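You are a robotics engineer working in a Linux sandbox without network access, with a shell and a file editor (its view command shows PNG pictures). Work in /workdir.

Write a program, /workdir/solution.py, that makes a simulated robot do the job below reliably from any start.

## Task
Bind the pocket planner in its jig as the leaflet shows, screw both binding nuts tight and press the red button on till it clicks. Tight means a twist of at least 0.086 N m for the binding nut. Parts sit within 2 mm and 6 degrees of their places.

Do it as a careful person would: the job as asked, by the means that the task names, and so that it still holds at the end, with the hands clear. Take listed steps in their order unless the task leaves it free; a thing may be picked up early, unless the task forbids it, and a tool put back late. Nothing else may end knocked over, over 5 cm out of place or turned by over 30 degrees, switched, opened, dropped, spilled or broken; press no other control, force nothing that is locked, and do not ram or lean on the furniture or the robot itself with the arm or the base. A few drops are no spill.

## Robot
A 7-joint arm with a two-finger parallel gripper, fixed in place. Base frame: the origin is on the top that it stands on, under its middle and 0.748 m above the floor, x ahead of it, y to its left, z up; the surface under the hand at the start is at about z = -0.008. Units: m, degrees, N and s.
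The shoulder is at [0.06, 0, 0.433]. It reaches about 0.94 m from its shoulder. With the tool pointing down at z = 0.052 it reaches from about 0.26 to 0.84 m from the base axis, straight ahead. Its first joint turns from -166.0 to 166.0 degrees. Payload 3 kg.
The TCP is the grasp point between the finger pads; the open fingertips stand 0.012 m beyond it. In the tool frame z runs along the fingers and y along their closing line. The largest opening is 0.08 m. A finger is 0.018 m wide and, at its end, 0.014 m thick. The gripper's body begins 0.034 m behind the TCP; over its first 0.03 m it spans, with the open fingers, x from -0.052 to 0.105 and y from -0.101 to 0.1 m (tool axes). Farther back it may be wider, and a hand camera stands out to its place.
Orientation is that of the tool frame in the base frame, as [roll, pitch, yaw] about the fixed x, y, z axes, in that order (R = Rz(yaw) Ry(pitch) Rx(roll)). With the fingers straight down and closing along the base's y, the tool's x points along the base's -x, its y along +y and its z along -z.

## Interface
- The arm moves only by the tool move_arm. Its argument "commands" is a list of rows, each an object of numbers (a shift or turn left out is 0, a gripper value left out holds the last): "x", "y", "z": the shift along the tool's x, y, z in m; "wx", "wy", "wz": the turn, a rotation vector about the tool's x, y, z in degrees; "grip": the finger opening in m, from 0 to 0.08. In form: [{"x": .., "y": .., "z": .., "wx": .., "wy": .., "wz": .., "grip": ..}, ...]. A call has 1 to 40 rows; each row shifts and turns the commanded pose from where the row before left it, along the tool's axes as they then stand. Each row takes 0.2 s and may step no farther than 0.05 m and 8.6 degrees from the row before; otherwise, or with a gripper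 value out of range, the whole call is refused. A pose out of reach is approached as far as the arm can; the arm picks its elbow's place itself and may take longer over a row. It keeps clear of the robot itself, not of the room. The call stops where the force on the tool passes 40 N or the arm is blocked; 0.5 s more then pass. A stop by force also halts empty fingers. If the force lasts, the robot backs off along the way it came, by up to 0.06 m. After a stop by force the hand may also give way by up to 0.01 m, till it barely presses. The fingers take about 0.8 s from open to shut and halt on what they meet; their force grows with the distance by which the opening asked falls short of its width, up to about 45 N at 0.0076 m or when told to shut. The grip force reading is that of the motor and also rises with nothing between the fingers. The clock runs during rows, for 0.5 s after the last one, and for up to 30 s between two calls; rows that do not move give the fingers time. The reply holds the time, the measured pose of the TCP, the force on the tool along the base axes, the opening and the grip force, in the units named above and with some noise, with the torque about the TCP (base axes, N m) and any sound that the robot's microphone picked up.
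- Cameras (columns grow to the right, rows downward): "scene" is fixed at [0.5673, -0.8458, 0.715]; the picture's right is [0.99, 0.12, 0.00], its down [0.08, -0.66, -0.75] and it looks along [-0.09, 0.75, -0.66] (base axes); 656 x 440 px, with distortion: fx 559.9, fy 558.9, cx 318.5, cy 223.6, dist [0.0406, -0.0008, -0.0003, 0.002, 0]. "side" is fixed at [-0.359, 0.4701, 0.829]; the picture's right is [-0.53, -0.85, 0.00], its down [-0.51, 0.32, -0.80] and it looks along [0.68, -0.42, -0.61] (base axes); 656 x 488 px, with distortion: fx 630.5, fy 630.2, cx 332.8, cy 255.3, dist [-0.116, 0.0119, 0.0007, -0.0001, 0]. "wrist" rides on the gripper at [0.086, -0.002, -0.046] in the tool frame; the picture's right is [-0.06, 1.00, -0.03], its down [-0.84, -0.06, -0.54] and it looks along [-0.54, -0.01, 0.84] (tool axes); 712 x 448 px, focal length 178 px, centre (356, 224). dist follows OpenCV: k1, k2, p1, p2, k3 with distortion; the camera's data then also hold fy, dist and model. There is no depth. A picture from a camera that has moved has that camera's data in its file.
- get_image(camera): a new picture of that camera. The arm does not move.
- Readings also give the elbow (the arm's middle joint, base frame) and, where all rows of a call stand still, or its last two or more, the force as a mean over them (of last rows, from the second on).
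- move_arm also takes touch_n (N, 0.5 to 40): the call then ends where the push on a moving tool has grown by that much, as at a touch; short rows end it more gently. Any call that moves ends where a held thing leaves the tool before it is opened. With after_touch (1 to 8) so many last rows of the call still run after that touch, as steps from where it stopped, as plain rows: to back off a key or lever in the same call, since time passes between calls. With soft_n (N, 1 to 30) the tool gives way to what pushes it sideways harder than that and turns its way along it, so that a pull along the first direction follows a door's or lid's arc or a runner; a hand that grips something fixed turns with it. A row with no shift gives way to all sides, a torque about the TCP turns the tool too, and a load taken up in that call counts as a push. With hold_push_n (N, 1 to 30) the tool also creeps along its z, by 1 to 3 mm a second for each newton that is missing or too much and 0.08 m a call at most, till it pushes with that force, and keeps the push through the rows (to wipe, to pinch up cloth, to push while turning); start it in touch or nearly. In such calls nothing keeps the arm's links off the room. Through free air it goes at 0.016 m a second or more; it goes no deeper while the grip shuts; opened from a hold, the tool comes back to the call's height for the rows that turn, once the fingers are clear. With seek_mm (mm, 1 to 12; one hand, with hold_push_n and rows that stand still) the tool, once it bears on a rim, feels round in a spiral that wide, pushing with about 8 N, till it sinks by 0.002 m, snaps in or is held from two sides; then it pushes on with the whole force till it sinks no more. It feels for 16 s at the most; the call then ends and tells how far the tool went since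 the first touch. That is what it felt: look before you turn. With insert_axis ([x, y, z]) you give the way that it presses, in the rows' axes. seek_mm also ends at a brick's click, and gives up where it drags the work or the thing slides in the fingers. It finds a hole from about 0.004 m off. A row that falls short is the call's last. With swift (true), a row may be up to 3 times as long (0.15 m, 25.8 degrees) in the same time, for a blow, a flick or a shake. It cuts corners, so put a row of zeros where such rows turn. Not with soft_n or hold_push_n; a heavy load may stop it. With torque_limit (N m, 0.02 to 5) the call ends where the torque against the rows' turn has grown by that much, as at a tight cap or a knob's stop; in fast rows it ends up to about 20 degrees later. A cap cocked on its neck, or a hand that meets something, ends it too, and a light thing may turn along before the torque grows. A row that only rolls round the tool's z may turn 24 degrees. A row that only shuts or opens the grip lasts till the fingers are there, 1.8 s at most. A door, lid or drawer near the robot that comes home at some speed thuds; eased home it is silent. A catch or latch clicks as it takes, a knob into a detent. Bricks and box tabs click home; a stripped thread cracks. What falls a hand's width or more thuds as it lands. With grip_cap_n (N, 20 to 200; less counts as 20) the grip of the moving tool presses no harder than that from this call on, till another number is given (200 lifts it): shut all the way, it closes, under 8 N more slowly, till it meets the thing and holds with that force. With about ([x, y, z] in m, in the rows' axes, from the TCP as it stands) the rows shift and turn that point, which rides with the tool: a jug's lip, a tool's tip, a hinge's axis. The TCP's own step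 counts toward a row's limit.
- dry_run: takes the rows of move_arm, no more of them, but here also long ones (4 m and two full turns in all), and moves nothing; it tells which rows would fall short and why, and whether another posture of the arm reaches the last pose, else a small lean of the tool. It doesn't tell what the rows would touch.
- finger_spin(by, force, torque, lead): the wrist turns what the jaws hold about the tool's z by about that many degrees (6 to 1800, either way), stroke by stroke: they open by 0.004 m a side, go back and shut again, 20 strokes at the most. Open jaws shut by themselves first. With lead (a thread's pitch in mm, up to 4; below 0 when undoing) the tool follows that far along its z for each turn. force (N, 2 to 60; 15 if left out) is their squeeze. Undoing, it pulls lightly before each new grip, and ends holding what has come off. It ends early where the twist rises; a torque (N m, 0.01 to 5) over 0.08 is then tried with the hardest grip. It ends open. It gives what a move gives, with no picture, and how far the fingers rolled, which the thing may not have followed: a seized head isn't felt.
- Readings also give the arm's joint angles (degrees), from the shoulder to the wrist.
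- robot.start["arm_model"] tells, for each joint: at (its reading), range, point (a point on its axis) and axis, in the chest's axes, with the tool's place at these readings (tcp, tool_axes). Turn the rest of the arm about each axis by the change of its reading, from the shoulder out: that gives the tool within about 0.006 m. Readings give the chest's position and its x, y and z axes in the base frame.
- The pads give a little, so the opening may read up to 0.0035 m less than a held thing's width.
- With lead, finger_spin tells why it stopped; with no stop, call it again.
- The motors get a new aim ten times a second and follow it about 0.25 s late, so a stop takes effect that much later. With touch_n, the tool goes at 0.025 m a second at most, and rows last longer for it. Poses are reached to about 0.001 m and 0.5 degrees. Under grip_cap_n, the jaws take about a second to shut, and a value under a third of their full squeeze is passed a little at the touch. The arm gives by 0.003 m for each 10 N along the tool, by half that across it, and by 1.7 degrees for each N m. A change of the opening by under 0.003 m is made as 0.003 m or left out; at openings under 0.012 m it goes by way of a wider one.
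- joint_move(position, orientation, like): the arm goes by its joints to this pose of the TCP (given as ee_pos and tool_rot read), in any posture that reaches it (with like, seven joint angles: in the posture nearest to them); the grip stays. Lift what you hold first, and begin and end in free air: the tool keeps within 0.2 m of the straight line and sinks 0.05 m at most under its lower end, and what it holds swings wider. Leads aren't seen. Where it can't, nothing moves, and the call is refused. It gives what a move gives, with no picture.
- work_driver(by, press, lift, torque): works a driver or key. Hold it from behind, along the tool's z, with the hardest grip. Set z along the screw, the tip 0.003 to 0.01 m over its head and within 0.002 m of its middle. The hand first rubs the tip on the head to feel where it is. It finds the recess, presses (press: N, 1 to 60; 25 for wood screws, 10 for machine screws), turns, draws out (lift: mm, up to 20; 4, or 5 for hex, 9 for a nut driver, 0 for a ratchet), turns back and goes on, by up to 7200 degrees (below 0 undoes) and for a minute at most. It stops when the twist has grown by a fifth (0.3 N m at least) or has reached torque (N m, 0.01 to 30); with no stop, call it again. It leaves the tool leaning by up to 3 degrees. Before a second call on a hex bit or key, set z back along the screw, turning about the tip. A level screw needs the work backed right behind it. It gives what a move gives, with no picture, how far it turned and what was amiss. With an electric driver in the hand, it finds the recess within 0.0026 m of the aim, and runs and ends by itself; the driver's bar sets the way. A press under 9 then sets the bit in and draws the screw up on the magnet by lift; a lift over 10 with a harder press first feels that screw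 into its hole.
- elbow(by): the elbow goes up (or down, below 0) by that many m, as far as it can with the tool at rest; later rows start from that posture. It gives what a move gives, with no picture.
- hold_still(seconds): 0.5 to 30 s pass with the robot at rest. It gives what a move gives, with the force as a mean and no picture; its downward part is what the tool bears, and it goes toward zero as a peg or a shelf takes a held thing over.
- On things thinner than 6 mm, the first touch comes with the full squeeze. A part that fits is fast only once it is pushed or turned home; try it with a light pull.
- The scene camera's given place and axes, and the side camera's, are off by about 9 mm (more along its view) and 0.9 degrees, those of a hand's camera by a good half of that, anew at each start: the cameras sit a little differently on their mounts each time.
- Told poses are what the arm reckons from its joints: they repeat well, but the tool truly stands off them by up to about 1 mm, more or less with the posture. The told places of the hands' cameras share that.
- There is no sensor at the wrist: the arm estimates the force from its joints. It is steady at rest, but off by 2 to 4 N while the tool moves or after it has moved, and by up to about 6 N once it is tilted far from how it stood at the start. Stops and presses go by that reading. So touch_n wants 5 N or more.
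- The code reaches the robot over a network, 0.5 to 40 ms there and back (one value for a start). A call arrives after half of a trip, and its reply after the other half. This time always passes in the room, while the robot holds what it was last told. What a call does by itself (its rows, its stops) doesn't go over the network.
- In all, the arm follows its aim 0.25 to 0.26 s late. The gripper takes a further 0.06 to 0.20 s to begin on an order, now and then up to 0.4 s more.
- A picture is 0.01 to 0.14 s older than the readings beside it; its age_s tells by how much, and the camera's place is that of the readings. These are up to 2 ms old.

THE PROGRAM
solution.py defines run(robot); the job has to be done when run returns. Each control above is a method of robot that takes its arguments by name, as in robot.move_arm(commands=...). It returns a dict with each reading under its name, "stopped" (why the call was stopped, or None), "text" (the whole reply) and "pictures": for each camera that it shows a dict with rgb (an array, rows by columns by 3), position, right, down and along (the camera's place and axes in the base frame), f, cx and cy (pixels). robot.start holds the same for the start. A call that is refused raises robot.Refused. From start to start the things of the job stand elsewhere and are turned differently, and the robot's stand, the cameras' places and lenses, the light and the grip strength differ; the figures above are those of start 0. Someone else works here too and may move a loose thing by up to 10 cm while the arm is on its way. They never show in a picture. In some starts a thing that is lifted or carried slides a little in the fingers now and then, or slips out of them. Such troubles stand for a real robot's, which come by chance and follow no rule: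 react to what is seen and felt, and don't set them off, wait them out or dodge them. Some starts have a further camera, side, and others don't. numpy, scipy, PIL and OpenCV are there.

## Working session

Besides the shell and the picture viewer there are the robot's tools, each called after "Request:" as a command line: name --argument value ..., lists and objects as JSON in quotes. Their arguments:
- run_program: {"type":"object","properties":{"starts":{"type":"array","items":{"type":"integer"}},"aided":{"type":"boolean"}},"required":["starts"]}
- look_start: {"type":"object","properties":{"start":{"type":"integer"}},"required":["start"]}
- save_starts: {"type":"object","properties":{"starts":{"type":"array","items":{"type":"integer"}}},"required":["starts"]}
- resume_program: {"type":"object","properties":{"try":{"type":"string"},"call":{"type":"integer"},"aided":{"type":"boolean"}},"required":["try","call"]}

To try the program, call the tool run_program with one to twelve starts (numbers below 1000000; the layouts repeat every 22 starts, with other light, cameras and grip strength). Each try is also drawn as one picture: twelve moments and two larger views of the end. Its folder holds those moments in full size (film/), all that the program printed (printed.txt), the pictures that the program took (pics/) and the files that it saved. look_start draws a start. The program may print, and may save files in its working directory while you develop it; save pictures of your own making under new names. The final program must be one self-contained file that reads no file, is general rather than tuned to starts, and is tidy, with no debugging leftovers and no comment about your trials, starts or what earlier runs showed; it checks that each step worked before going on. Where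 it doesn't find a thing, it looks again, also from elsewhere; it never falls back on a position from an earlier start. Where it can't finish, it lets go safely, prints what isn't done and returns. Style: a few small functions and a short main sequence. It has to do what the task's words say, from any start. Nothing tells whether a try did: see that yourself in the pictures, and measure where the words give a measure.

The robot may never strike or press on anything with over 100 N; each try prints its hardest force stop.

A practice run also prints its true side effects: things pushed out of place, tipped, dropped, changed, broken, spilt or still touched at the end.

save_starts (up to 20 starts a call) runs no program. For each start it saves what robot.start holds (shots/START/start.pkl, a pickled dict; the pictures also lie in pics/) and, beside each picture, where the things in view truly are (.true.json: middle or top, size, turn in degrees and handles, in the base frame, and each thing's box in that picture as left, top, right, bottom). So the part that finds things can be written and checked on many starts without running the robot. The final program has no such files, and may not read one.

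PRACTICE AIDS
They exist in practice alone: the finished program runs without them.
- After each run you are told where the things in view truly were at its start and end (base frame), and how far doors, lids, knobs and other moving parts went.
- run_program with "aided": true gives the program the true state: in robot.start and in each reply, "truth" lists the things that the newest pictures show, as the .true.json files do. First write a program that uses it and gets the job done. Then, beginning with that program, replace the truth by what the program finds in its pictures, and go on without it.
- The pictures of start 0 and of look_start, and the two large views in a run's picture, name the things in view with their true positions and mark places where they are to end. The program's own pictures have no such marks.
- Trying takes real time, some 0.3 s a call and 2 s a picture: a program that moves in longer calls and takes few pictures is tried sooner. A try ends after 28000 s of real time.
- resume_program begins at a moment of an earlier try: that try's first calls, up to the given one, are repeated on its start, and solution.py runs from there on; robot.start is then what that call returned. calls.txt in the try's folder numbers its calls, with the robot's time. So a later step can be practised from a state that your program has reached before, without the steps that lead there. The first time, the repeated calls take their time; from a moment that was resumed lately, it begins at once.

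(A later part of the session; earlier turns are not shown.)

```bash
cd /workdir && cat src/2* src/3*
```

```text
# ---------------------------------------------------------------- models

Prism = namedtuple("Prism", "outline bottom top solid", defaults=[True])


def slab(half_x, half_y, bottom, top):
    return Prism(np.array([(-1, -1), (1, -1), (1, 1), (-1, 1)]) * [half_x, half_y], bottom, top)


def rod(centre, radius, bottom, top):
    angles = np.radians(np.arange(0, 360, 15))
    return Prism(centre + radius * np.c_[np.cos(angles), np.sin(angles)], bottom, top)


def inside(prism, points):
    """Whether a point lies in or under the box round the prism."""
    low, high = prism.outline.min(0) - 1, prism.outline.max(0) + 1
    return ((points > [*low, -np.inf]) & (points < [*high, prism.top])).all(1).any()


def punched(thickness):
    holes = [Prism(rod(post, 3.35, 0, 0).outline[::-1], 0, thickness, False) for post in POSTS]
    return [slab(27.75, 49.7, 0, thickness)] + holes


def posts(bottom):
    return [prism for post in POSTS for prism in (rod(post, 2.48, bottom, 40.9), rod(post, 1.46, POST_TOP, POST_TOP))]


def guide(side_x, side_y):
    corner = [(28.9, 37), (34.4, 37), (34.4, 56.4), (17, 56.4), (17, 50.9), (28.9, 50.9)]
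    return Prism((np.array(corner) * [side_x, side_y])[::side_x * side_y], -8, 5)


POSTS, STUD = [(-19, 30), (-19, -30)], (12, 0)
GUIDE_TOP, POST_SHOULDER, POST_TOP = 5, 33.4, 42.2
JIG = [slab(59.55, 79.6, -25.3, -8.15), slab(22.7, 44.7, -8, 0)] + [guide(*s) for s in product((1, -1), (1, -1))]
BACK = [slab(27.75, 49.7, 0, 3)] + posts(3)
FRONT = punched(3) + [rod(STUD, 3, 3, 6.5)]
PAGE, DIVIDER = punched(4), punched(1.5)
NUT = [rod((0, 0), 4.6, 0, 3), rod((0, 0), 8.5, 3, 10.9)]
BUTTON = [rod((0, 0), 7.9, 0, 7), rod((0, 0), 6.5, 9, 9)]

# Rough tints: log of red / green, log of blue / green, a third of the log of brightness.
TINTS = {"cover": (-0.35, 0.3, -0.7), "page": (0.04, -0.09, 0), "pink": (0.92, 0.14, -0.1),
         "purple": (0.63, 0.78, -0.2), "green": (-0.6, -1.08, -0.3), "yellow": (0.3, -1.78, -0.1),
         "orange": (0.91, -1.35, -0.1)}
DIVIDERS = list(TINTS)[2:]
Part = namedtuple("Part", "name colour model")


# ---------------------------------------------------------------- seeing

class Calibration:
    """How the hand camera truly sits, and how many metres a model's millimetre is."""

    def __init__(self):
        self.mount, self.mm = np.eye(4), 0.001


class View:
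    """A picture and its camera; `blocks` are corner sets of what hides the scene in it."""

    def __init__(self, picture, calibration, blocks=()):
        self.rgb, self.focal, self.calibration = picture["rgb"], picture["f"], calibration
        self.centre = np.array([picture["cx"], picture["cy"]]) - 0.5
        self.told = shift(*picture["position"])
        axes = np.c_[picture["right"], picture["down"], picture["along"]]
        self.told[:3, :3] = Rotation.from_matrix(axes).as_matrix()
        self.light = cv2.GaussianBlur((self.rgb.astype(np.float32) / 255) ** 2.2, (0, 0), 0.6)
        self.hidden = np.pad(np.zeros_like(self.rgb[3:-3, 3:-3, 0]), 3, constant_values=1)
        for corners in blocks:
            self.paint(self.hidden, corners, 5)

    @property
    def pose(self):
        return self.told @ self.calibration.mount

    def pixels(self, points):
        local = apply(inv(self.pose), points)
        return local[..., :2] / np.maximum(local[..., 2:], 0.005) * self.focal + self.centre

    def rays(self, pixels):
        return unit(at_height((pixels - self.centre) / self.focal, 1)) @ self.pose[:3, :3].T

    def paint(self, mask, points, rim):
        hull = cv2.convexHull(np.round(self.pixels(points)).astype(np.int32))
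        cv2.fillConvexPoly(mask, hull, 1)
        cv2.polylines(mask, [hull], True, 1, rim)


def sample(image, pixels, how=cv2.INTER_CUBIC):
    grid = pixels.astype(np.float32).reshape(len(pixels), -1, 2)
    values = cv2.remap(image, grid, None, how, borderMode=cv2.BORDER_REPLICATE)
    return values.reshape(pixels.shape[:-1] + image.shape[2:])


def prism_edges(view, prism, frame):
    """Rows of point, direction and doubt (pixels) along the edges that face the camera."""
    eye = apply(inv(frame), place(view.pose))
    corners, height = prism.outline, prism.top - prism.bottom
    sides = np.roll(corners, -1, 0) - corners
    faces = ((eye[:2] - corners) * sides[:, ::-1]) @ [1, -1] > 0
    counts = np.maximum(norm(sides, axis=1) // 2.5, 1).astype(int)
    side = np.repeat(np.arange(len(sides)), counts)
    spots = corners[side] + sides[side] * np.concatenate([(np.arange(n) + 0.5) / n for n in counts])[:, None]
    top, bottom = at_height(spots, prism.top), at_height(spots, prism.bottom)
    along = at_height(unit(sides[side]), 0)
    wall = abs(unit(np.cross(top - eye, along))[:, 2]) * height * view.focal / norm(top - eye, axis=1)
    wall *= faces[side]
    if not prism.solid:
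        exits = spots + (eye[:2] - spots) * height / eye[2] - corners.mean(0)
        wall *= norm(exits, axis=1) < norm(spots - corners.mean(0), axis=1)
    wide, sharp = wall > 3, np.zeros(len(wall))
    rows = [np.c_[top, along, sharp][wide | (wall == 0) & (faces[side] | (eye[2] > prism.top))], np.c_[bottom, along, sharp][wide],
            np.c_[(top + bottom) / 2, along, wall / 2][~wide & (wall > 0)]]
    for i in np.nonzero(faces != np.roll(faces, 1))[0] if wall.max() > 6 and prism.solid else ():
        rows += [[[*corners[i], z, 0, 0, 1, 0]] for z in np.arange(prism.bottom + 2, prism.top - 1, 2)]
    return np.vstack(rows)


def model_edges(view, model, pose):
    """The unhidden edge points of a model: places, directions, doubts and prism numbers."""
    if (inv(pose) @ view.pose)[2, 3] < 0:
        pose = pose @ turn(x=180)
        model = [prism._replace(bottom=-prism.top, top=-prism.bottom) for prism in reversed(model)]
    frame = pose @ np.diag([view.calibration.mm] * 3 + [1])
    hidden, rows = view.hidden.copy(), []
    for number, prism in reversed(list(enumerate(model))):
        edges = prism_edges(view, prism, frame)
        free = sample(hidden, view.pixels(apply(frame, edges[:, :3])), cv2.INTER_NEAREST) == 0
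        rows.append(at_height(edges[free], number))
        if prism.solid:
            view.paint(hidden, apply(frame, prism_corners(prism)), 3)
    rows = np.vstack(rows)
    return apply(frame, rows[:, :3]), rows[:, 3:6] @ pose[:3, :3].T, rows[:, 6], rows[:, 7]


def prism_corners(prism):
    return np.vstack([at_height(prism.outline, z) for z in (prism.bottom, prism.top)])


def find_edges(view, points, directions, reach):
    """Seek each edge across its direction: unit normals, offsets (NaN for none) and contrasts."""
    pixels = view.pixels(points)
    along = unit(view.pixels(points + 1e-4 * directions) - pixels)
    across, steps = along[:, ::-1] * [-1, 1], np.arange(-reach - 1, reach + 1.1, 0.5)
    line = pixels[:, None] + across[:, None] * steps[:, None]
    before, middle, after = (sample(view.light, line + k * along[:, None]) for k in (-1, 0, 1))
    profile = np.maximum(before + middle + after, 0) / 3
    slope = profile[:, 2:] - profile[:, :-2]
    rise, level = norm(slope, axis=2), profile[:, 2:-2].mean(2) + 0.004
    left, peak, right = rise[:, :-2], rise[:, 1:-1], rise[:, 2:]
    strength = peak / level ** 0.55
    good = (peak >= left) & (peak > right) & (strength > 0.03) & (peak > norm(after - before, axis=2)[:, 2:-2])
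    merit = good * np.sqrt(strength) * np.exp(-0.5 * (steps[2:-2] / reach) ** 2)
    best = np.arange(len(points)), merit.argmax(1)
    offsets = steps[2:-2] + 0.25 * (left - right) / np.minimum(left - 2 * peak + right, -1e-9)
    contrast = np.tanh(2 * slope[:, 1:-1].mean(2) / level)
    return across, np.where(good[best], offsets[best], np.nan), contrast[best]


def edge_equations(view, model, pose, reach):
    """Rows of: slopes by pose (6), camera mount (6), scale and glare; offset, doubt, prism."""
    points, directions, doubts, numbers = model_edges(view, model, pose)
    if not len(points):
        return np.zeros((0, 17))
    across, offsets, contrast = find_edges(view, points, directions, reach)
    local, arms = apply(inv(view.pose), points), points - place(pose)
    pull = np.c_[across, -(across * local[:, :2]).sum(1) / local[:, 2]] * view.focal / local[:, 2:]
    world = pull @ view.pose[:3, :3].T
    return np.c_[world, np.radians(np.cross(arms, world)), -pull, np.radians(np.cross(pull, local)),
                 (arms * world).sum(1), -contrast, offsets + 0.1 * contrast, doubts, numbers]


Fit = namedtuple("Fit", "pose body detail whole")


def fit(views, model, pose, rise=0.01, tilt=0.0, reach=6, calibrate=False):
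    """Fit a model to the views. `rise` and `tilt` say how unsure its height and level are.

    The result tells which share of the edges was found: of its body, of its details and of the whole.
    """
    calibration = views[0].calibration
    freedom = np.r_[0.02, 0.02, rise, tilt, tilt, 20, np.repeat([0.005, 1, 0.05], [3, 3, 1]) * calibrate, 0.1]
    total = np.zeros(14)
    for span in np.round(2 * np.geomspace(reach, 1.5, 6)) / 2:
        rows = np.vstack([edge_equations(view, model, pose, span) for view in views])
        found = rows[np.isfinite(rows[:, 14])]
        slopes, offsets, step = found[:, :14] * freedom, found[:, 14], np.zeros(14)
        for spread in np.geomspace(span, span / 5, 5):
            weighted = slopes.T / (spread ** 2 + found[:, 15] ** 2 + (offsets - slopes @ step) ** 2) / 4
            step = np.linalg.solve(weighted @ slopes + np.eye(14), weighted @ offsets - total)
        total[:13] += step[:13]
        step = step * freedom
        pose = shift(*place(pose) + step[:3]) @ turn(*step[3:6]) @ shift(*-place(pose)) @ pose
        calibration.mount = calibration.mount @ shift(*step[6:9]) @ turn(*step[9:12])
        calibration.mm *= 1 + step[12]
    hits = abs(rows[:, 14] - rows[:, 13] * step[13]) < 0.65 + rows[:, 15] + 0.0002 * norm(rows[:, :3], axis=1)
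    body = rows[:, 16] == 0
    return Fit(pose, *(hits[some].sum() / max(some.sum(), 20) for some in (body, ~body, body | ~body)))


def edge_field(view, plane, steps):
    """The edges on a grid in a plane, as complex numbers with doubled angles."""
    points = apply(plane, np.stack([*np.meshgrid(steps, steps), np.zeros((len(steps),) * 2)], -1))
    pixels = view.pixels(points)
    shade = cv2.GaussianBlur(np.log(sample(view.light, pixels, cv2.INTER_LINEAR) + 0.01), (0, 0), 1)
    slope = cv2.Sobel(shade, -1, 1, 0) + 1j * cv2.Sobel(shade, -1, 0, 1)
    slope = (slope - 0.6 * slope.mean(2, keepdims=True)) ** 2
    return slope.sum(2) / (abs(slope).sum(2) + 0.05) * (sample(view.hidden, pixels, cv2.INTER_NEAREST) == 0)


def search(view, model, plane, radius, count):
    """The poses on a plane, within `radius` of its origin, at which the model's outline matches best."""
    mm, body = view.calibration.mm, model[0]
    size = norm(body.outline, axis=1).max()
    half = int(np.clip(size / 1.6, 10, 50))
    pitch = size * mm / half
    steps = np.arange(-radius - size * mm, radius + size * mm, pitch)
    field = edge_field(view, plane @ shift(z=body.top * mm), steps)
    field = np.dstack([field.real, field.imag]).astype(np.float32)
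    outline = body.outline @ [1, 1j] * mm / pitch
    sides = np.roll(outline, -1) - outline
    spots = outline + sides * np.linspace(0.05, 0.95, 24)[:, None]
    yaws, scores = np.arange(0, 180 if len(outline) == 4 else 1, 3), []
    for spin in np.exp(1j * np.radians(yaws)):
        kernel, cells = np.zeros((2 * half + 1,) * 2, complex), np.round(spots * spin) + half * (1 + 1j)
        np.add.at(kernel, (cells.imag.astype(int), cells.real.astype(int)), -(sides * spin / abs(sides)) ** 2)
        kernel = np.dstack([kernel.real, kernel.imag]).astype(np.float32) / spots.size
        scores.append(cv2.matchTemplate(field, kernel, cv2.TM_CCORR))
    best, which = np.max(scores, 0), np.argmax(scores, 0)
    peaks = np.argwhere((best == cv2.dilate(best, np.ones((7, 7)))) & (best > 0.25))
    peaks = sorted(map(tuple, peaks), key=lambda peak: -best[peak])[:count]
    return [plane @ shift(steps[j + half], steps[i + half]) @ turn(z=yaws[which[i, j]]) for i, j in peaks]


def quality(found):
    return found.body + found.detail


def both_ways(poses):
    return [pose @ turn(z=flip) for pose in poses for flip in (0, 180)]


def tints_at(view, points):
    """The tint at each point, NaN where it is hidden."""
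    pixels = view.pixels(points)
    shade = np.log(sample(view.light, pixels, cv2.INTER_LINEAR) + 0.01)
    tints = np.stack([shade[..., 0] - shade[..., 1], shade[..., 2] - shade[..., 1], shade.max(-1) / 3], -1)
    return np.where(sample(view.hidden, pixels, cv2.INTER_NEAREST)[..., None], np.nan, tints)


def sheet_tint(view, pose):
    """The tint of a sheet's face, and how patchy the face is."""
    face = at_height(list(product(range(-12, 21, 4), range(-42, 43, 6))), 2) * view.calibration.mm
    tints = tints_at(view, apply(pose, face))
    tints = tints[np.isfinite(tints[:, 0])]
    if len(tints) < len(face) / 2:
        return np.zeros(3), np.inf
    tint = np.median(tints, 0)
    return tint, np.percentile(norm((tints - tint)[:, :2], axis=1), 70)


def see_sheets(views, plane, radius):
    """Fits and tints of the sheets in some distant views, each sheet once."""
    seen, kept = [], []
    for view in views:
        for guess in search(view, PAGE, plane, radius, 24):
            found = max((fit([view], DIVIDER, pose, tilt=4, reach=3) for pose in both_ways([guess])), key=quality)
            seen.append((found, *sheet_tint(view, found.pose)))
    for found, tint, patchy in sorted(seen, key=lambda entry: -quality(entry[0]) - entry[0].body):
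        if found.body > 0.7 and patchy < 0.25 and all(apart(found.pose, f.pose) > 0.03 for f, _ in kept):
            kept.append((found, tint))
    return kept


def stereo_points(first, second):
    """Where the features that two views share are."""
    sift = cv2.SIFT_create(contrastThreshold=0.02)
    (spots, looks), (twins, twin_looks) = (sift.detectAndCompute(v.rgb, 1 - v.hidden) for v in (first, second))
    pairs = [a for a, b in cv2.BFMatcher().knnMatch(looks, twin_looks, k=2) if a.distance < 0.8 * b.distance]
    rays = first.rays(np.array([spots[pair.queryIdx].pt for pair in pairs]))
    others = second.rays(np.array([twins[pair.trainIdx].pt for pair in pairs]))
    base, normals = place(second.pose) - place(first.pose), np.cross(rays, others)
    depths = (np.cross(base, others) * normals).sum(1) / (normals ** 2).sum(1)
    return (place(first.pose) + rays * depths[:, None])[(abs(unit(normals) @ base) < 0.003) & (depths > 0.1)]


def leaning_plane(points, desk):
    """The leaning plane that holds the most points: origin on the desk, y up it, z out of its face."""
    a, b, c = points[np.random.default_rng(0).integers(len(points), size=(3, 1000))]
    normals = unit(np.cross(b - a, c - a))
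    near = (abs(((points[:, None] - a) * normals).sum(2)) < 0.004) & (abs(abs(normals[:, 2]) - 0.5) < 0.3)
    face = points[near[:, near.sum(0).argmax()]]
    if len(face) < 20:
        return None
    normal = np.linalg.svd(face - face.mean(0))[2][2]
    normal *= np.sign(normal[2])
    pose = shift(*face.mean(0)) @ turn(z=bearing(normal) + 90) @ turn(x=np.degrees(np.arccos(normal[2])))
    return pose @ shift(y=(desk - pose[2, 3]) / pose[2, 1])


def read_dividers(views, leaflet):
    """The colours that the leaflet's steps 4, 6, 8, 10 and 12 add, or None if they can't be read."""
    steps = np.array([(0, 0.243), (0.142, 0.243), (-0.142, 0.154), (0, 0.154), (0.142, 0.154)])
    patch = steps[:, None] + np.array(list(product((-0.005, 0, 0.005), repeat=2)))
    inks, readings = np.array([TINTS[colour][:2] for colour in DIVIDERS]), []
    for x, y in product(np.arange(-0.2, 0.2, 0.004), np.arange(-0.024, 0.025, 0.004)):
        points = apply(leaflet @ shift(x, y), at_height(patch.reshape(-1, 2), 0)).reshape(5, -1, 3)
        tints = np.array([tints_at(view, points)[..., :2] for view in views])
        costs = np.nan_to_num(norm(tints[..., None, :] - inks, axis=-1).mean(2), nan=1).min(0)
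        readings.append((costs[linear_sum_assignment(costs ** 2)].mean(), linear_sum_assignment(costs ** 2)[1]))
    cost, order = min(readings, key=lambda reading: reading[0])
    say('read', cost, order)
    return [DIVIDERS[index] for index in order] if cost < 0.8 else None
```

```bash
cd /workdir && cat src/4* src/5*
```

```text
# ---------------------------------------------------------------- moving

SHOULDER = np.array([0.06, 0, 0.433])
DOWN = turn(x=180)
FINGERTIP = 0.012
PALM = np.array(list(product((-0.025, 0.02), (-0.1, 0, 0.1), (-0.034, -0.064))))
BODY = np.vstack([PALM, list(product((-0.052, 0.105), (-0.025, 0.025), (-0.034, -0.064)))])


def hand_at(position, yaw, lean=0.0):
    """The tool pointing down with its camera toward `yaw`; a positive lean raises the camera."""
    return shift(*position) @ turn(z=yaw) @ DOWN @ turn(y=lean)


def azimuth(pose):
    return bearing(place(pose) - SHOULDER)


def distance(pose):
    return apart(pose, shift(*SHOULDER))


def polar(angle, radius, z):
    return np.array([SHOULDER[0] + radius * np.cos(np.radians(angle)), radius * np.sin(np.radians(angle)), z])


def within(pose, near, far):
    """The pose moved toward or away from the robot until its distance is in this range."""
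    spot = polar(azimuth(pose), np.clip(distance(pose), near, far), pose[2, 3])
    return shift(*spot - place(pose)) @ pose


def handy(hand):
    """Whether the arm is neither overstretched at this pose, nor so folded up that its wrist flips over."""
    x, y, z = apply(inv(hand), SHOULDER)
    out, down = np.hypot(x, y) - 0.088, -z - 0.207
    return 0.238 < np.hypot(out, down) < 0.718 and out > 0.76 * down


def fingers(opening):
    """The corners of both fingers in the tool's frame."""
    section = [(0, FINGERTIP), (0.014, FINGERTIP), (0, -0.04), (0.028, -0.04)]
    return np.array([[(x, side * (opening / 2 + y), z) for x in (-0.009, 0.009) for y, z in section]
                     for side in (1, -1)])


class Arm:
    """The robot's controls, worked by poses in the base frame."""

    def __init__(self, robot):
        self.robot, self.reply, self.calibration = robot, robot.start, Calibration()
        self.aim = self.pose

    @property
    def pose(self):
        angles = Rotation.from_euler("xyz", self.reply["tool_rot"], degrees=True)
        return shift(*self.reply["ee_pos"]) @ turn(*angles.as_rotvec(degrees=True))

    def path(self, goals, step=0.04, twist=8):
        """Poses along straight lines through the goals, turning the way that the wrist has room."""
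        path, wrist = [self.aim], self.reply["joint angles"][6]
        for goal in goals:
            start = path[-1]
            spin = (heading(goal) - heading(start) + 180) % 360 - 180
            wrist += azimuth(goal) - azimuth(start)
            if not -225 < wrist - spin < 135:
                spin += 360 * np.sign(wrist - spin)
            wrist -= spin
            way, rest = place(goal) - place(start), rotvec(inv(turn(z=spin) @ start) @ goal)
            count = int(max(norm(way) / step, (abs(spin) + norm(rest)) / twist) + 0.999)
            path += [shift(*t * way) @ spun(start, t * spin) @ turn(*t * rest) for t in np.arange(1, count + 1) / count]
        return path

    def rows(self, goals, step, twist):
        path = self.path(goals, step, twist)
        steps = [inv(a) @ b for a, b in zip(path, path[1:])]
        return [dict(zip(("x", "y", "z", "wx", "wy", "wz"), map(float, [*place(s), *rotvec(s)]))) for s in steps]

    def send(self, rows, **options):
        self.reply = self.robot.move_arm(commands=rows, **options)
        if self.reply["stopped"]:
            self.aim = self.pose
            if "left the tool" in self.reply["stopped"]:
                raise Trouble("it slipped out of the fingers")
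        return not self.reply["stopped"]

    def try_move(self, *goals, step=0.04, rest=0, **options):
        """Go through the goals; false if something stopped the tool on its way."""
        rows = self.rows(goals, step, 8) + [{"x": 0}] * rest
        if not all(self.send(rows[first:first + 40], **options) for first in range(0, len(rows), 40)):
            return False
        self.aim = goals[-1]
        return True

    def move(self, *goals, **options):
        """Go through the goals in free air and come to rest."""
        arrived = self.try_move(*goals, rest=2, **options)
        miss = inv(self.aim) @ self.pose
        if not arrived or norm(place(miss)) > 0.006 or norm(rotvec(miss)) > 4:
            self.aim = self.pose
            raise Trouble(self.reply["stopped"] or "the arm fell short")

    def pose_joints(self, goal, posture):
        """Go to the goal by the joints; false if there is no way."""
        angles = Rotation.from_matrix(goal[:3, :3]).as_euler("xyz", degrees=True).tolist()
        try:
            self.reply = self.robot.joint_move(position=place(goal).tolist(), orientation=angles, like=posture.tolist())
        except self.robot.Refused:
            say('Refused swing', self.reply["joint angles"])
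            return False
        self.aim = self.pose if self.reply["stopped"] else goal
        if self.reply["stopped"]:
            raise Trouble(self.reply["stopped"])
        return True

    def swing(self, goal):
        """Go to the goal with the elbow up and the hand turned as far as the wrist allows, by stages if need be."""
        wrist = (azimuth(goal) - heading(goal) + 405) % 360 - 225
        posture = np.array([azimuth(goal), 20, 0, 130, 0, 40, np.clip(wrist, -195, 105)])
        for _ in range(3):
            if self.pose_joints(spun(goal, wrist - posture[6]), posture):
                return
            self.pose_joints(self.aim, np.r_[azimuth(self.aim), posture[1:]] / 2 + np.array(self.reply["joint angles"]) / 2)
            say('staged', self.reply["joint angles"])
        self.move(goal)

    def feel(self, goal, force=5):
        """Creep toward the goal; false if the tool met something first."""
        return self.try_move(goal, step=0.0012, rest=1, touch_n=force)

    def reaches(self, *goals):
        return "fall short" not in self.robot.dry_run(commands=self.rows(goals, 0.2, 30))["text"]

    def settle(self, goal):
        """Come down onto the goal from just above it until friction in the joints leaves little error."""
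        lead = np.zeros(3)
        for _ in range(5):
            aim = shift(*lead[:2]) @ spun(goal, lead[2])
            self.move(raised(aim, 0.008), aim)
            error = np.r_[(place(self.pose) - place(goal))[:2], rotvec(self.pose @ inv(goal))[2]]
            say('      settle', error * [1e3, 1e3, 1])
            if norm(error[:2]) < 0.00035 and abs(error[2]) < 0.3:
                return
            lead -= 0.6 * error

    def stir(self, centre, radius=0.0024):
        """Circle round `centre` in a shrinking spiral."""
        radii = np.linspace(radius, radius / 4, 18)
        self.try_move(centre, *[shift(r * np.cos(k), r * np.sin(k)) @ centre for k, r in enumerate(radii)], centre)

    def grip(self, opening, force=20):
        self.send([{"grip": float(np.clip(opening, 0, 0.08))}], grip_cap_n=force)
        return self.reply["opening"]

    def holds(self):
        """Whether the fingers squeeze something, once everything has come to rest."""
        self.reply = self.robot.hold_still(seconds=1.5)
        return self.reply["opening"] > 0.004 and self.reply["gripper_force"] > 8

    def look(self):
        """A picture from the hand camera."""
        blocks = [apply(self.pose, block) for block in (*fingers(self.reply["opening"]), PALM[::2])]
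        return View(self.robot.get_image(camera="wrist")["pictures"]["wrist"], self.calibration, blocks)


# ---------------------------------------------------------------- the workplace

OVERVIEW_HEIGHT, SWING_HEIGHT, WALL_TOP = 0.42, 0.18, 0.038


def backed(hand, rise):
    """The hand drawn up, and outward too if it is by the robot's stand."""
    return raised(within(hand, min(distance(hand) + 0.8 * rise, 0.35), 1), rise)


def aloft(pose):
    """The nearest place at which the hand can turn freely."""
    return raised(within(pose, 0.38, 1), max(SWING_HEIGHT - pose[2, 3], 0))


class Workplace:
    """Where the jig, the leaflet and the loose sheets are, and safe ways between them."""

    def __init__(self, arm):
        self.arm, self.jig, self.leaflet = arm, None, None
        self.tints, self.loose = dict(TINTS), []
        self.seat, self.stack = np.eye(4), 0

    @property
    def mm(self):
        return self.arm.calibration.mm

    @property
    def desk(self):
        return self.jig[2, 3] - 28 * self.mm

    def stack_pose(self, height, spot=(0, 0)):
        return self.jig @ self.seat @ shift(*np.r_[spot, height] * self.mm)

    def height_of(self, pose):
        return (pose[2, 3] - self.jig[2, 3]) / self.mm

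    def from_above(self, target, back, swing=0.0):
        """A picture from high up, `back` metres nearer to the robot than the target."""
        angle, radius = azimuth(target) + swing, max(distance(target), 0.47) - back
        self.visit(hand_at(polar(angle, radius, OVERVIEW_HEIGHT), angle + 180, 10))
        return self.arm.look()

    def overview(self, swing=0.0):
        return [self.from_above(self.jig, back, swing) for back in (0, 0.12, 0.2)]

    def find_work(self):
        """The middle of the sheets that the cameras show at the start."""
        views = [View(picture, Calibration()) for picture in self.arm.robot.start["pictures"].values()]
        sheets = [found for found, _ in see_sheets(views, shift(0.35, 0, 0.01), 0.7) if found.body > 0.85]
        say('work', len(sheets))
        return shift(*np.median([place(found.pose) for found in sheets], 0)) if sheets else self.arm.pose

    def find_jig(self, work):
        for back, swing in (0.1, 0), (0.2, 0), (0.1, 12), (0.1, -12):
            view = self.from_above(work, back, swing)
            guesses = search(view, JIG, level_at(work, 0.02), 0.4, 8)
            found = max((fit([view], JIG, guess, rise=0.03, reach=3) for guess in guesses), key=quality, default=None)
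            if found and found.body > 0.8 and found.detail > 0.5:
                return found.pose
        raise Trouble("the jig is not to be seen")

    def see_jig(self, view, rise=0.0):
        """Bring the jig's pose up to date from a view; false if the view doesn't show it."""
        def fitted(guess):
            clear = view.hidden.copy()
            if self.stack:
                view.paint(view.hidden, apply(guess, prism_corners(slab(29, 59, 0, self.stack)) * self.mm), 3)
            found, view.hidden = fit([view], JIG, guess, rise=rise, reach=8), clear
            return found

        found = fitted(self.jig)
        if found.body < 0.85:
            guesses = search(view, JIG, self.jig, 0.13, 6)
            found = max([found, *map(fitted, guesses)], key=quality)
        say('    jig', err(found.pose, self.jig)[[0, 1, 2, 5]], found.body, found.detail)
        if found.body < 0.65:
            return False
        self.jig = max(both_ways([found.pose]), key=lambda pose: pose[:3, 0] @ self.jig[:3, 0])
        return True

    def touch(self, spot, yaw, rubs=0):
        """Press lightly on a spot with the shut fingers, rubbing it if asked; gives its height."""
        arm, below = self.arm, hand_at(spot - [0, 0, 0.02], yaw)
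        arm.grip(0)
        arm.move(raised(below, 0.09), raised(below, 0.06))
        arm.feel(below)
        for _ in range(rubs):
            arm.stir(raised(below, arm.pose[2, 3] - below[2, 3] - 0.001), 0.006)
            arm.try_move(raised(arm.aim, 0.004))
            arm.feel(below)
        height = arm.pose[2, 3] - FINGERTIP
        arm.move(raised(arm.aim, 0.06))
        return height

    def calibrate(self):
        """Measure the camera's mount and the parts' scale on the jig; false if the views disagree."""
        arm, yaw = self.arm, azimuth(self.jig) + 180
        self.visit(hand_at(place(self.jig) + [0, 0, 0.22], yaw, 20))
        views = [arm.look()]
        if not self.see_jig(views[0], rise=0.03):
            return False
        eye = place(views[0].pose)
        scale = (eye[2] - self.touch(place(self.jig), yaw)) / (eye[2] - self.jig[2, 3])
        arm.grip(0.08)
        self.jig[:3, 3] = eye + (place(self.jig) - eye) * scale
        arm.calibration.mm *= scale
        for height, spin in (0.13, 0), (0.06, 0), (0.1, -60), (0.1, 40), (0.1, 130):
            arm.move(hand_at(place(self.jig) + [0, 0, height], yaw + spin))
            views.append(arm.look())
            for reach in 16, 5:
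                self.jig = levelled(fit(views, JIG, self.jig, rise=0, tilt=0.1, reach=reach, calibrate=True).pose)
        checks = [fit([view], JIG, self.jig, rise=0, reach=3) for view in views]
        say('cal', self.mm * 1e3, place(self.jig) * 1e3, place(arm.calibration.mount) * 1e3, rotvec(arm.calibration.mount), np.array([(c.body, apart(c.pose, self.jig) * 1e3) for c in checks]).T.ravel())
        return all(check.body > 0.65 and apart(check.pose, self.jig) < 0.0015 for check in checks)

    def survey(self):
        """Find the jig and the leaflet; gives the order of the dividers that the leaflet shows."""
        work = self.find_work()
        for _ in range(4):
            self.arm.calibration = Calibration()
            self.jig = work = self.find_jig(work)
            if self.calibrate():
                break
        else:
            raise Trouble("the jig could not be measured")
        for swing in 0, 10, -10:
            views = self.overview(swing)
            points = np.vstack([stereo_points(*pair) for pair in zip(views, views[1:])])
            points = points[(points[:, 2] > self.desk + 0.05) & (norm(points - place(self.jig), axis=1) < 0.5)]
            self.leaflet = leaning_plane(points, self.desk) if len(points) else None
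            say('leaflet', len(points), self.leaflet is not None and (heading(self.leaflet), 90 - slant(self.leaflet), apply(inv(levelled(self.leaflet)), place(self.jig))))
            order = self.leaflet is not None and read_dividers(views, self.leaflet)
            if order and self.take_stock(views):
                self.jig = max(both_ways([self.jig]), key=lambda pose: pose[:3, 0] @ self.leaflet[:3, 0])
                return order
        raise Trouble("the leaflet and the sheets could not be made out")

    def sheets_in(self, views):
        seen = see_sheets(views, level_at(self.jig, self.desk + 0.016), 0.5)
        return [(found, tint) for found, tint in seen if (inv(self.leaflet) @ found.pose)[2, 3] > 0]

    def take_stock(self, views):
        """Tell the twelve sheets apart and learn how their colours look here; false if some are missing."""
        seen = self.sheets_in(views)
        colours = ["cover"] * 2 + ["page"] * 5 + DIVIDERS
        if len(seen) < len(colours):
            return False
        costs = np.array([[norm(tint - TINTS[colour]) ** 2 - quality(found) - found.body for found, tint in seen]
                          for colour in colours])
        chosen = [(colour, *seen[index]) for colour, index in zip(colours, linear_sum_assignment(costs)[1])]
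        say('stock', len(seen), [(c, int(f.body * 100), int(f.detail * 100), round(float(norm(t - TINTS[c])), 2)) for c, f, t in chosen], [(int(f.body * 100), int(f.detail * 100)) for f, t in seen if not any(f is c[1] for c in chosen)])
        self.loose = sorted(((colour, found.pose) for colour, found, _ in chosen),
                            key=lambda entry: apart(entry[1], self.jig) + (distance(entry[1]) < 0.3))
        self.tints = {colour: np.mean([tint for c, _, tint in chosen if c == colour], 0) for colour in TINTS}
        return True

    def colour_of(self, tint):
        return min(self.tints, key=lambda colour: norm(self.tints[colour] - tint))

    def clear(self, hand):
        """Whether the hand's body keeps off the leaflet."""
        corners = apply(inv(self.leaflet) @ hand, BODY)
        return not ((corners[:, 2] < 0.008) & (abs(corners[:, 0]) < 0.27)).any()

    def route(self, start, goal):
        """The way to carry a part: up, across at the least safe height, and down."""
        ends = [raised(pose, 0.012 * (pose[2, 3] < self.desk + 0.08)) for pose in (start, goal)]
        for height in self.desk + np.array([0.095, 0.13, 0.17, 0.22]):
            way = [backed(pose, max(height - pose[2, 3], 0)) for pose in ends]
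            way[1:1] = [within(pose, 0.37, 0.72) for pose in way]
            if all(self.clear(pose) for pose in self.arm.path(way) if pose[2, 3] > height - 0.001):
                break
        return [ends[0], *way, ends[1], goal]

    def carry(self, goal):
        self.arm.move(*self.route(self.arm.aim, goal))

    def approach(self, goal):
        return [aloft(self.arm.aim), aloft(goal), backed(goal, max(0.1 - goal[2, 3], 0)), goal]

    def headroom(self, hand):
        return apply(hand, BODY)[:, 2].min() - self.desk

    def can_pick(self, hand):
        return self.headroom(hand) > 0.024 and self.clear(hand) and handy(hand) and self.arm.reaches(*self.approach(hand))

    def can_carry(self, hand, goal):
        return self.clear(goal) and handy(goal) and self.arm.reaches(*self.approach(hand), *self.route(hand, goal))

    def visit(self, goal):
        """Take the empty hand to the goal, over everything on the desk."""
        start, (up, over, *down) = self.arm.aim, self.approach(goal)
        nearby = start[2, 3] > 0.075 and apart(start, goal) < 0.1 and norm(rotvec(inv(start) @ goal)) < 30
        if not nearby or abs(self.arm.reply["joint angles"][4]) > 60:
            self.arm.try_move(backed(start, max(0.1 - start[2, 3], 0)), up, rest=1)
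            self.arm.swing(over)
        self.arm.move(*down, step=0.04 if goal[2, 3] > 0.1 else 0.02)

    def view_of(self, target, yaw=None, height=0.1):
        """A picture from close above the target, with the camera toward `yaw` or else toward the robot."""
        lean = np.interp(distance(target), (0.25, 0.35, 0.7, 0.8), (25, 12, 12, -10)) if yaw is None else 12
        hand = hand_at(place(target), azimuth(target) + 180 if yaw is None else yaw) @ shift(-0.045)
        hand = raised(within(hand, 0.32 if yaw is None else 0.38, 0.72), height) @ turn(y=lean)
        while not self.clear(hand):
            hand = shift(*0.01 * self.leaflet[:3, 2]) @ hand
        self.visit(hand)
        return self.arm.look()
```

```bash
cd /workdir && cat src/6* src/9* logwrap.py
```

```text
# ---------------------------------------------------------------- stacking the sheets

Grasp = namedtuple("Grasp", "side offset lean roll skew")
MARGIN, BITE = 0.008, 0.0035


def grasps(stances, rolls, skews):
    """Ways to pinch a sheet across its width, the plainest first. A stance is an offset and a lean toward one end."""
    found = {Grasp(side, end * offset, -end * lean * side // 90, a * roll, b * skew)
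             for side, (offset, lean), roll, skew in product((-90, 90), stances, rolls, skews)
             for end, a, b in product((1, -1), repeat=3)}
    return sorted(found, key=lambda g: (g.side / 180 + abs(np.array(g[1:])) @ [0.09, 0.14, 0.5, 0.2], g))


NEAT_STANCES = [(0, 0), (12, 0), (23, 0), (23, 10), (23, 20)]
NEAT_GRASPS = grasps(NEAT_STANCES, (0, 4, 8, 12), (0,))
ROUGH_GRASPS = grasps(NEAT_STANCES + [(40, 0), (40, 10), (40, 20), (40, 35)], (0, 4, 8, 13), (0, 14, 27))
DITHER = np.array([(0, 0), (0, 0), (1, 0), (-0.5, 0.9), (-0.5, -0.9), (0, 0), (-1, 0), (0.5, 0.9), (0.5, -0.9),
                   (1.5, 0.9), (-1.5, 0.9), (0, -1.7), (0, 1.7), (1.5, -0.9), (-1.5, -0.9)]) * 0.0007


class Handler:
    """What the handling of all parts has in common."""

    def __init__(self, work):
        self.work, self.arm, self.origin, self.blocked = work, work.arm, None, []

    def pinch(self, part, hand, width):
        """Go down to the pose by feel and shut the fingers on a part of this width; false if they are blocked."""
        self.arm.move(hand @ shift(z=-0.012), step=0.01)
        self.arm.feel(hand)
        if self.arm.pose[2, 3] - hand[2, 3] > 0.0028:
            say('    blocked', (self.arm.pose[2, 3] - hand[2, 3]) * 1e3)
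            self.blocked.append(hand)
            self.arm.try_move(hand @ shift(z=-0.03))
            return False
        self.origin = self.arm.aim
        if abs(self.arm.grip(0) / self.work.mm / width - 1) > 0.2:
            self.blocked.append(hand)
            self.arm.grip(width * self.work.mm)
            raise Trouble(f"the fingers missed the {part.name}")
        self.blocked.clear()
        return True

    def put_down(self, hand):
        if apart(self.arm.aim, hand) > 0.003:
            self.work.carry(raised(hand, 0.012))
        self.arm.feel(hand)
        self.release()

    def release(self):
        self.arm.grip(self.arm.reply["opening"] + MARGIN)
        self.arm.try_move(raised(self.arm.aim, 0.045), step=0.02)

    def let_go(self):
        """Lay what is still held back where it came from, or else on what is below it."""
        for back in True, False:
            with suppress(Trouble):
                if self.arm.holds():
                    self.put_down(self.origin if back and self.origin is not None else raised(self.arm.aim, -0.2))
        self.arm.grip(max(self.arm.reply["opening"], 0.025))

    def persist(self, part, attempt, done):
        """Repeat an attempt until it is found done; a lost part is sought first where the hand last had it."""
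        for _ in range(6):
            try:
                say('==', part.name)
                self.origin = None
                attempt()
            except Trouble as trouble:
                say('TROUBLE', trouble)
                print(f"{part.name}: {trouble}")
                self.let_go()
            last = level_at(self.arm.pose, self.work.desk + 0.03)
            if done():
                return
            if self.origin is not None:
                self.work.loose.insert(0, (part.colour, last))
        raise Trouble(f"the {part.name} is not in its place")


class Stacker(Handler):
    """Fetches the sheets and lays them in the jig."""

    def __init__(self, work):
        super().__init__(work)
        self.spare = []

    def recognise(self, view, sheet, expected):
        """The pose of a sheet of this kind near where it is expected, be it level or leaning on something."""
        work, fits = self.work, []
        others = [pose for _, pose in work.loose if pose is not expected and self.on_riser(pose)]
        planes = [levelled(expected)] + [level_at(expected, work.desk + z) for z in np.arange(5) * 0.015]
        planes += [level_at(expected, work.desk + 0.04) @ turn(z=heading(work.jig) + yaw) @ turn(y=42) @ shift(z=z)
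                   for z, yaw in product((0, 0.02, -0.02, 0.04, -0.04), range(0, 360, 45))]
        for number, plane in enumerate(planes):
            guesses = search(view, PAGE, plane, 0.12, 5 if number < 6 else 1) + [expected] * (number == 0)
            for guess, tilt in product(both_ways(guesses), ((0, 0), (16, 0), (-16, 0), (0, 16), (0, -16))):
                found = fit([view], sheet.model, guess @ turn(*tilt), tilt=15, reach=8)
                if (found.body > 0.7 and found.detail > 0.45 and all(apart(found.pose, o) > 0.01 for o in others)
                        and work.colour_of(sheet_tint(view, found.pose)[0]) == sheet.colour):
                    fits.append((quality(found) - 4 * apart(found.pose, expected), found.pose))
            if any(score > 1.55 - 0.04 * min(number, 6) for score, _ in fits):
                break
        say('    recognise', number, sorted({(int(s * 20) * 5, int(apart(p, expected) * 200) * 5, int(slant(p) / 5) * 5) for s, p in fits})[::-1][:3])
        return max(fits, key=lambda entry: entry[0])[1] if fits else None

    def find(self, sheet):
        """Look for a sheet where its kind was last seen, and over the whole desk if it isn't there."""
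        work = self.work
        self.arm.grip(0.08)
        for swing in 0, 10, None:
            for expected in [pose for colour, pose in work.loose if colour == sheet.colour]:
                for yaw in None, azimuth(expected) + 60:
                    pose = self.recognise(work.view_of(expected, yaw), sheet, expected)
                    if pose is not None:
                        work.loose = [entry for entry in work.loose if entry[1] is not expected]
                        return pose
            if swing is not None:
                seen = work.sheets_in(work.overview(swing))
                work.loose = [(work.colour_of(tint), found.pose) for found, tint in seen]
        raise Trouble(f"the {sheet.name} is not to be seen")

    def opening(self, grasp):
        skew = np.radians(abs(grasp.skew))
        return min(56 * self.work.mm / np.cos(skew) + 0.018 * np.tan(skew) + MARGIN, 0.08)

    def hand_for(self, sheet, pose, grasp):
        """The tool's pose for a grasp, with the shallower finger reaching BITE below the sheet's face."""
        mm = self.work.mm
        hand = (pose @ shift(0, grasp.offset * mm, sheet.model[0].top * mm) @ turn(z=grasp.side + grasp.skew) @ DOWN
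                @ turn(y=grasp.lean) @ turn(x=grasp.roll) @ shift(z=-FINGERTIP))
        return raised(hand, abs(pose[:3, 2] @ hand[:3, :2]) @ [0.006, -28 * mm] - BITE)

    def bumps(self, grasp, hand, obstacles):
        tips = apply(hand, fingers(self.opening(grasp)).reshape(-1, 3))
        return any(inside(prism, apply(inv(pose), tips) / self.work.mm) for pose, prism in obstacles)

    def bites(self, sheet, pose, grasp, hand):
        """Whether what the sheet lies on lets the fingers down far enough."""
        floor = apply(pose, prism_corners(sheet.model[0]) * self.work.mm)[:, 2].min() - 0.008 * self.on_riser(pose)
        bite = BITE + apply(hand, fingers(self.opening(grasp)))[..., 2].min() - floor
        corners = np.vstack([prism_corners(prism) for prism in sheet.model]) * self.work.mm
        return bite > (0.0022 if grasp.roll else 0.0012) and apply(inv(hand) @ pose, corners)[:, 2].min() > -0.036

    def on_riser(self, pose):
        return slant(pose) < 2 and abs(pose[2, 3] - self.work.desk - 0.017) < 0.004

    def plan(self, sheet, pose, choices, goals):
        """The first grasp with which the arm can take the sheet to one of the goals, roomy ones first."""
        work = self.work
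        fixed = [(work.jig @ shift(z=-BITE), prism) for prism in JIG + [slab(27, 49, 0, work.stack)]]
        loose = [(other, PAGE[0]) for _, other in work.loose if self.on_riser(other)]
        hands = [(grasp, self.hand_for(sheet, pose, grasp)) for grasp in choices]
        hands = [(grasp, hand) for grasp, hand in hands if self.bites(sheet, pose, grasp, hand)
                 and not self.bumps(grasp, hand, fixed) and all(apart(hand, other) > 0.03 for other in self.blocked)]
        for grasp, hand in sorted(hands, key=lambda way: (self.bumps(*way, loose), work.headroom(way[1]) < WALL_TOP)):
            for goal in goals if goals and work.can_pick(hand) else ():
                if work.headroom(goal @ inv(pose) @ hand) > 0.024 and work.can_carry(hand, goal @ inv(pose) @ hand):
                    say('  plan', grasp, 'r', distance(pose), 'tilt', np.degrees(pose[2, :2]), 'z', (pose[2, 3] - self.work.desk) / self.work.mm)
                    return grasp, goal
        return None

    def pick(self, sheet, pose, grasp):
        """Pinch the sheet after a last look at it; gives its pose in the tool's frame, or None if blocked."""
        hand = self.hand_for(sheet, pose, grasp)
        self.work.visit(hand @ shift(*place(inv(hand) @ backed(hand, 0.045)) * [1, 0, 1]))
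        self.arm.grip(self.opening(grasp))
        found = fit([self.arm.look()], sheet.model, pose, rise=0.002, tilt=2)
        say('    hover', err(found.pose, pose), found.body, found.detail)
        if found.body < 0.6:
            self.blocked.append(hand)
        elif self.pinch(sheet, self.hand_for(sheet, found.pose, grasp), 58):
            middle = shift(y=grasp.offset * self.work.mm)
            return inv(self.arm.pose) @ found.pose @ middle @ turn(z=grasp.skew) @ inv(middle)
        return None

    def way_out(self, pose, rank):
        """Where to draw a sheet: off what it leans on, or toward more room, rather lengthwise than across."""
        work = self.work
        things = [work.jig @ shift(x, y) for x, y in product((-0.04, 0.04), (-0.13, -0.05, 0.05))]
        things += [other for _, other in work.loose]

        def merit(pull):
            spot = shift(*pull) @ pose
            room = min(distance(spot) - 0.24, 0.8 - distance(spot), (inv(work.leaflet) @ spot)[2, 3],
                       *(apart(spot, thing) for thing in things))
            return room - 0.4 * abs(pull @ pose[:3, 0]) + 3 * pull @ pose[:3, 2] * (slant(pose) > 12)

        pulls = [0.03 * turn(z=heading(pose) + angle)[:3, 0] for angle in range(0, 360, 90)]
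        return sorted(pulls, key=merit, reverse=True)[rank % 3]

    def drag(self, sheet, pose, pull):
        """Draw a sheet that can't be pinched along with the shut fingertips."""
        work, arm, steep = self.work, self.arm, slant(pose) > 28
        spots = apply(pose, at_height(list(product((0, -20, 20), (0, -20, 20, -40, 40))), sheet.model[0].top) * work.mm)
        spots = [spot for spot in spots if all(apart(shift(*spot), work.stack_pose(0, post)) > 0.021 for post in POSTS)]
        spots.sort(key=lambda spot: norm(spot - place(pose) - pull / 2) - 3 * spot[2] * steep)
        for spot, lean, yaw in product(spots, (0, -10, 15, -20, 30), range(-90, 270, 45)):
            hand = hand_at(spot, heading(pose) + yaw, lean) @ shift(0.009 * np.sign(lean), 0, -FINGERTIP)
            if work.can_pick(hand) and work.clear(shift(*pull) @ hand):
                say('  drag', apply(inv(pose), spot) * 1e3, pull @ pose[:3, :2] * 1e3, lean, yaw, 'tilt', np.degrees(pose[2, :2]), 'z', (pose[2, 3] - self.work.desk) / self.work.mm)
                work.visit(backed(hand, 0.04))
                arm.grip(0)
                arm.move(raised(hand, 0.008 + 0.02 * steep), step=0.01)
                arm.feel(raised(hand, -0.04), 10 if steep else 5)
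                arm.try_move(shift(*pull) @ arm.aim, step=0.002, hold_push_n=4)
                arm.aim = arm.pose
                arm.try_move(raised(arm.aim, 0.015), backed(arm.aim, 0.05))
                return self.blocked.clear()
        raise Trouble(f"the {sheet.name} is out of reach")

    def see_held(self, view, sheet, held):
        """Measure anew how the sheet sits in the fingers, and blot it out of the view."""
        hand = self.arm.pose
        found = fit([view], sheet.model, hand @ held, tilt=5)
        for slide, dip in product((0, 0.008, -0.008), (0, 12, -12, 24, -24)) if found.body < 0.8 else ():
            other = fit([view], sheet.model, hand @ shift(slide) @ turn(y=dip) @ held, tilt=15, reach=12)
            if other.body > max(found.body + 0.1, 0.75) and abs(other.pose[:3, 0] @ hand[:3, 1]) > 0.96:
                found = other
        say('    held', err(inv(hand) @ found.pose, held), found.body, found.detail)
        if found.body < 0.4:
            raise Trouble(f"the {sheet.name} is not seen in the fingers")
        for prism in slab(28, 59, 0, sheet.model[0].top), *sheet.model:
            view.paint(view.hidden, apply(found.pose, prism_corners(prism) * self.work.mm), 5)
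        return inv(hand) @ found.pose

    def fetch(self, sheet):
        """Get the sheet into a neat grasp; if it lies awkwardly, by way of a free riser or after dragging it."""
        work, dragged = self.work, []
        neat_grasps = [grasp for grasp in NEAT_GRASPS if abs(grasp.roll) < 5 or work.stack < 10]
        for _ in range(12):
            pose = self.find(sheet)
            neat = self.plan(sheet, pose, neat_grasps, [work.stack_pose(work.stack)])
            plan = neat or self.plan(sheet, pose, ROUGH_GRASPS, both_ways(self.spare))
            if not plan:
                pull = self.way_out(pose, sum(apart(pose, earlier) < 0.008 for earlier in dragged))
                self.drag(sheet, pose, pull)
                dragged.append(pose)
            elif (held := self.pick(sheet, pose, plan[0])) is not None:
                if neat:
                    return held
                self.arm.move(raised(self.arm.aim, 0.012), backed(self.arm.aim, 0.035))
                self.put_down(plan[1] @ inv(self.see_held(self.arm.look(), sheet, held)))
                pose = plan[1]
            work.loose.insert(0, (sheet.colour, pose))
        raise Trouble(f"the {sheet.name} can't be taken")

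    def line_up(self, sheet, held, height, dither):
        """Hold the sheet level and exactly over its place; gives how it sits in the fingers."""
        for _ in range(4):
            self.arm.settle(shift(*dither) @ self.work.stack_pose(height) @ inv(held))
            held = self.look_down(sheet, held)
            miss = inv(shift(*dither) @ self.work.stack_pose(height)) @ self.arm.pose @ held
            say('    lined', err(miss, np.eye(4)))
            if norm(place(miss)[:2]) < 0.0005 and norm(rotvec(miss)) < 1:
                break
        return held

    def look_down(self, sheet, held):
        """Measure the held sheet and the jig, going higher if the jig isn't where it was."""
        for rise in 0.05, 0.12, None:
            view = self.arm.look()
            held = self.see_held(view, sheet, held)
            if self.work.see_jig(view):
                return held
            if rise:
                self.work.carry(hand_at(place(self.arm.aim) + [0, 0, rise], heading(self.arm.aim), 150 * rise))
        raise Trouble("the jig is not to be seen")

    def lower(self, held, entry):
        """Lower the sheet to the stack, easing it past the posts' shoulders; false if it is blocked."""
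        work, arm = self.work, self.arm
        tips = apply(arm.pose, fingers(arm.reply["opening"])[:, ::4].reshape(-1, 3))[:, 2].min()
        bottom = min((arm.pose @ held)[2, 3], tips if work.stack else tips + 0.007)
        goal = raised(arm.aim, work.stack_pose(work.stack + 0.3)[2, 3] - bottom)
        for _ in range(5):
            arm.feel(goal)
            left, height = arm.pose[2, 3] - goal[2, 3], work.height_of(arm.pose @ held)
            say('    lower left', left * 1e3, 'height', height)
            if left < 0.0023 and height < POST_SHOULDER - 1.1:
                return True
            if height > entry - 4:
                return False
            arm.stir(raised(goal, max(left - 0.001, 0)))
        return left < 0.0023

    def lay(self, sheet, held):
        """Carry the sheet to the jig and lower it between the guides or onto the posts."""
        entry = POST_TOP if self.work.stack else GUIDE_TOP
        self.work.carry(self.work.stack_pose(60) @ inv(held))
        held = self.look_down(sheet, held)
        self.work.carry(self.work.stack_pose(60) @ inv(held))
        for dither in DITHER:
            held = self.line_up(sheet, held, entry + 4, dither)
            above = self.arm.aim
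            if self.lower(held, entry):
                held = self.see_held(self.arm.look(), sheet, held)
                miss = inv(self.work.stack_pose(self.work.stack)) @ self.arm.pose @ held
                say('    down', err(miss, np.eye(4)))
                if slant(miss) < (3 if self.work.stack else 1.7):
                    return self.release()
            self.arm.move(raised(self.arm.aim, above[2, 3] - self.arm.aim[2, 3]), step=0.005)
        raise Trouble(f"the {sheet.name} does not go into its place")

    def check(self, sheet):
        """Whether the sheet lies flat in its place; notes where the posts stand in the jig."""
        work, top = self.work, self.work.stack + sheet.model[0].top
        view = work.view_of(work.jig, heading(work.jig) - 90)
        work.see_jig(view)
        found = fit([view], sheet.model, work.stack_pose(work.stack), tilt=5, reach=4)
        miss = inv(work.stack_pose(work.stack)) @ found.pose
        standing = fit([view], posts(top), work.stack_pose(0), rise=0, reach=2)
        say('    check', err(miss, np.eye(4)), found.body, found.detail, np.sort([norm(t - sheet_tint(view, found.pose)[0]) for t in work.tints.values()])[:2], 'posts', err(standing.pose, work.jig)[[0, 1, 5]], standing.body, standing.detail)
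        colour = work.colour_of(sheet_tint(view, found.pose)[0])
        if found.body < 0.6 or colour != sheet.colour or norm(place(miss)[:2]) > 0.004 or abs(heading(miss)) > 3:
            return False
        if top < 24 and standing.detail > 0.45 and apart(standing.pose, work.jig) < 0.0013:
            change, trust = inv(work.stack_pose(0)) @ standing.pose, 0.4 if work.stack else 1
            work.seat = work.seat @ shift(*trust * place(change)) @ turn(z=trust * heading(change))
        if miss[2, 3] < 0.002 and slant(miss) < 2:
            return True
        spot = work.stack_pose(top) @ shift(-0.012)
        felt = work.touch(place(spot), heading(self.arm.aim), 1) - spot[2, 3]
        say('    tamp', felt * 1e3)
        return felt < 0.0015

    def add(self, sheet):
        self.persist(sheet, lambda: self.lay(sheet, self.fetch(sheet)), lambda: self.check(sheet))
        self.work.stack += sheet.model[0].top


def run(robot):
    work = Workplace(Arm(robot))
    order = work.survey()
    stacker = Stacker(work)
    sheets = [Part("back cover", "cover", BACK)]
    for colour in order:
        sheets += [Part("page block", "page", PAGE), Part(f"{colour} divider", colour, DIVIDER)]
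    for sheet in sheets + [Part("front cover", "cover", FRONT)]:
        stacker.add(sheet)
    say('STATE', repr([a.tolist() for a in (work.jig, work.leaflet, work.seat, work.arm.calibration.mount)] + [float(work.mm), work.stack]))
    work.arm.grip(0.08)
    work.view_of(work.jig @ shift(0, -0.16, -0.02), None, 0.14)
    rng = np.random.default_rng(0)
    for t in [t for t in _LOG[-1][2]['truth'] if t['name'] in ('binding nut', 'cover button')]:
        g = shift(*np.array(t['centre'][:2]) + rng.normal(0, .002, 2), work.desk + 0.005)
        work.view_of(g, None, 0.075); work.view_of(g, None, 0.075, 0.03)


# ---- development logging (not part of the final program)
import pickle as _pk, traceback as _tb
np.set_printoptions(suppress=True, linewidth=200, precision=2)
_LOG, _TXT = [], []
def say(*a):
    _TXT.append('[%d] ' % len(_LOG) + ' '.join('%.4g' % x if isinstance(x, float) else str(x) for x in a))
class _Spy:
    def __init__(s, r):
        s.r, s.start, s.Refused = r, r.start, r.Refused
        _LOG.append(('start', {}, r.start))
    def __getattr__(s, n):
        def f(**k):
            o = getattr(s.r, n)(**k); _LOG.append((n, k, o))
            if o.get('stopped'): say('   STOP', n, o['stopped'][:150], o.get('ft_force'))
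            if o.get('heard'): say('   SOUND', o['heard'])
            return o
        return f
def truth_now(name, near=(0, 0, 0)):
    for n, k, o in reversed(_LOG):
        c = [t for t in o.get('truth') or [] if t['name'] == name]
        if c: return min(c, key=lambda t: norm(np.array(t['centre']) - near))
_run = run
def run(robot):
    _LOG.clear(); _TXT.clear()
    try: _run(_Spy(robot))
    except Exception: say(_tb.format_exc()); print(_tb.format_exc()[-300:])
    open('log.txt', 'w').write('\n'.join(_TXT) + '\n'); _pk.dump(_LOG, open('log.pkl', 'wb'))
def err(a, b):
    d = inv(b) @ a; return np.r_[place(d) * 1e3, rotvec(d)]
```

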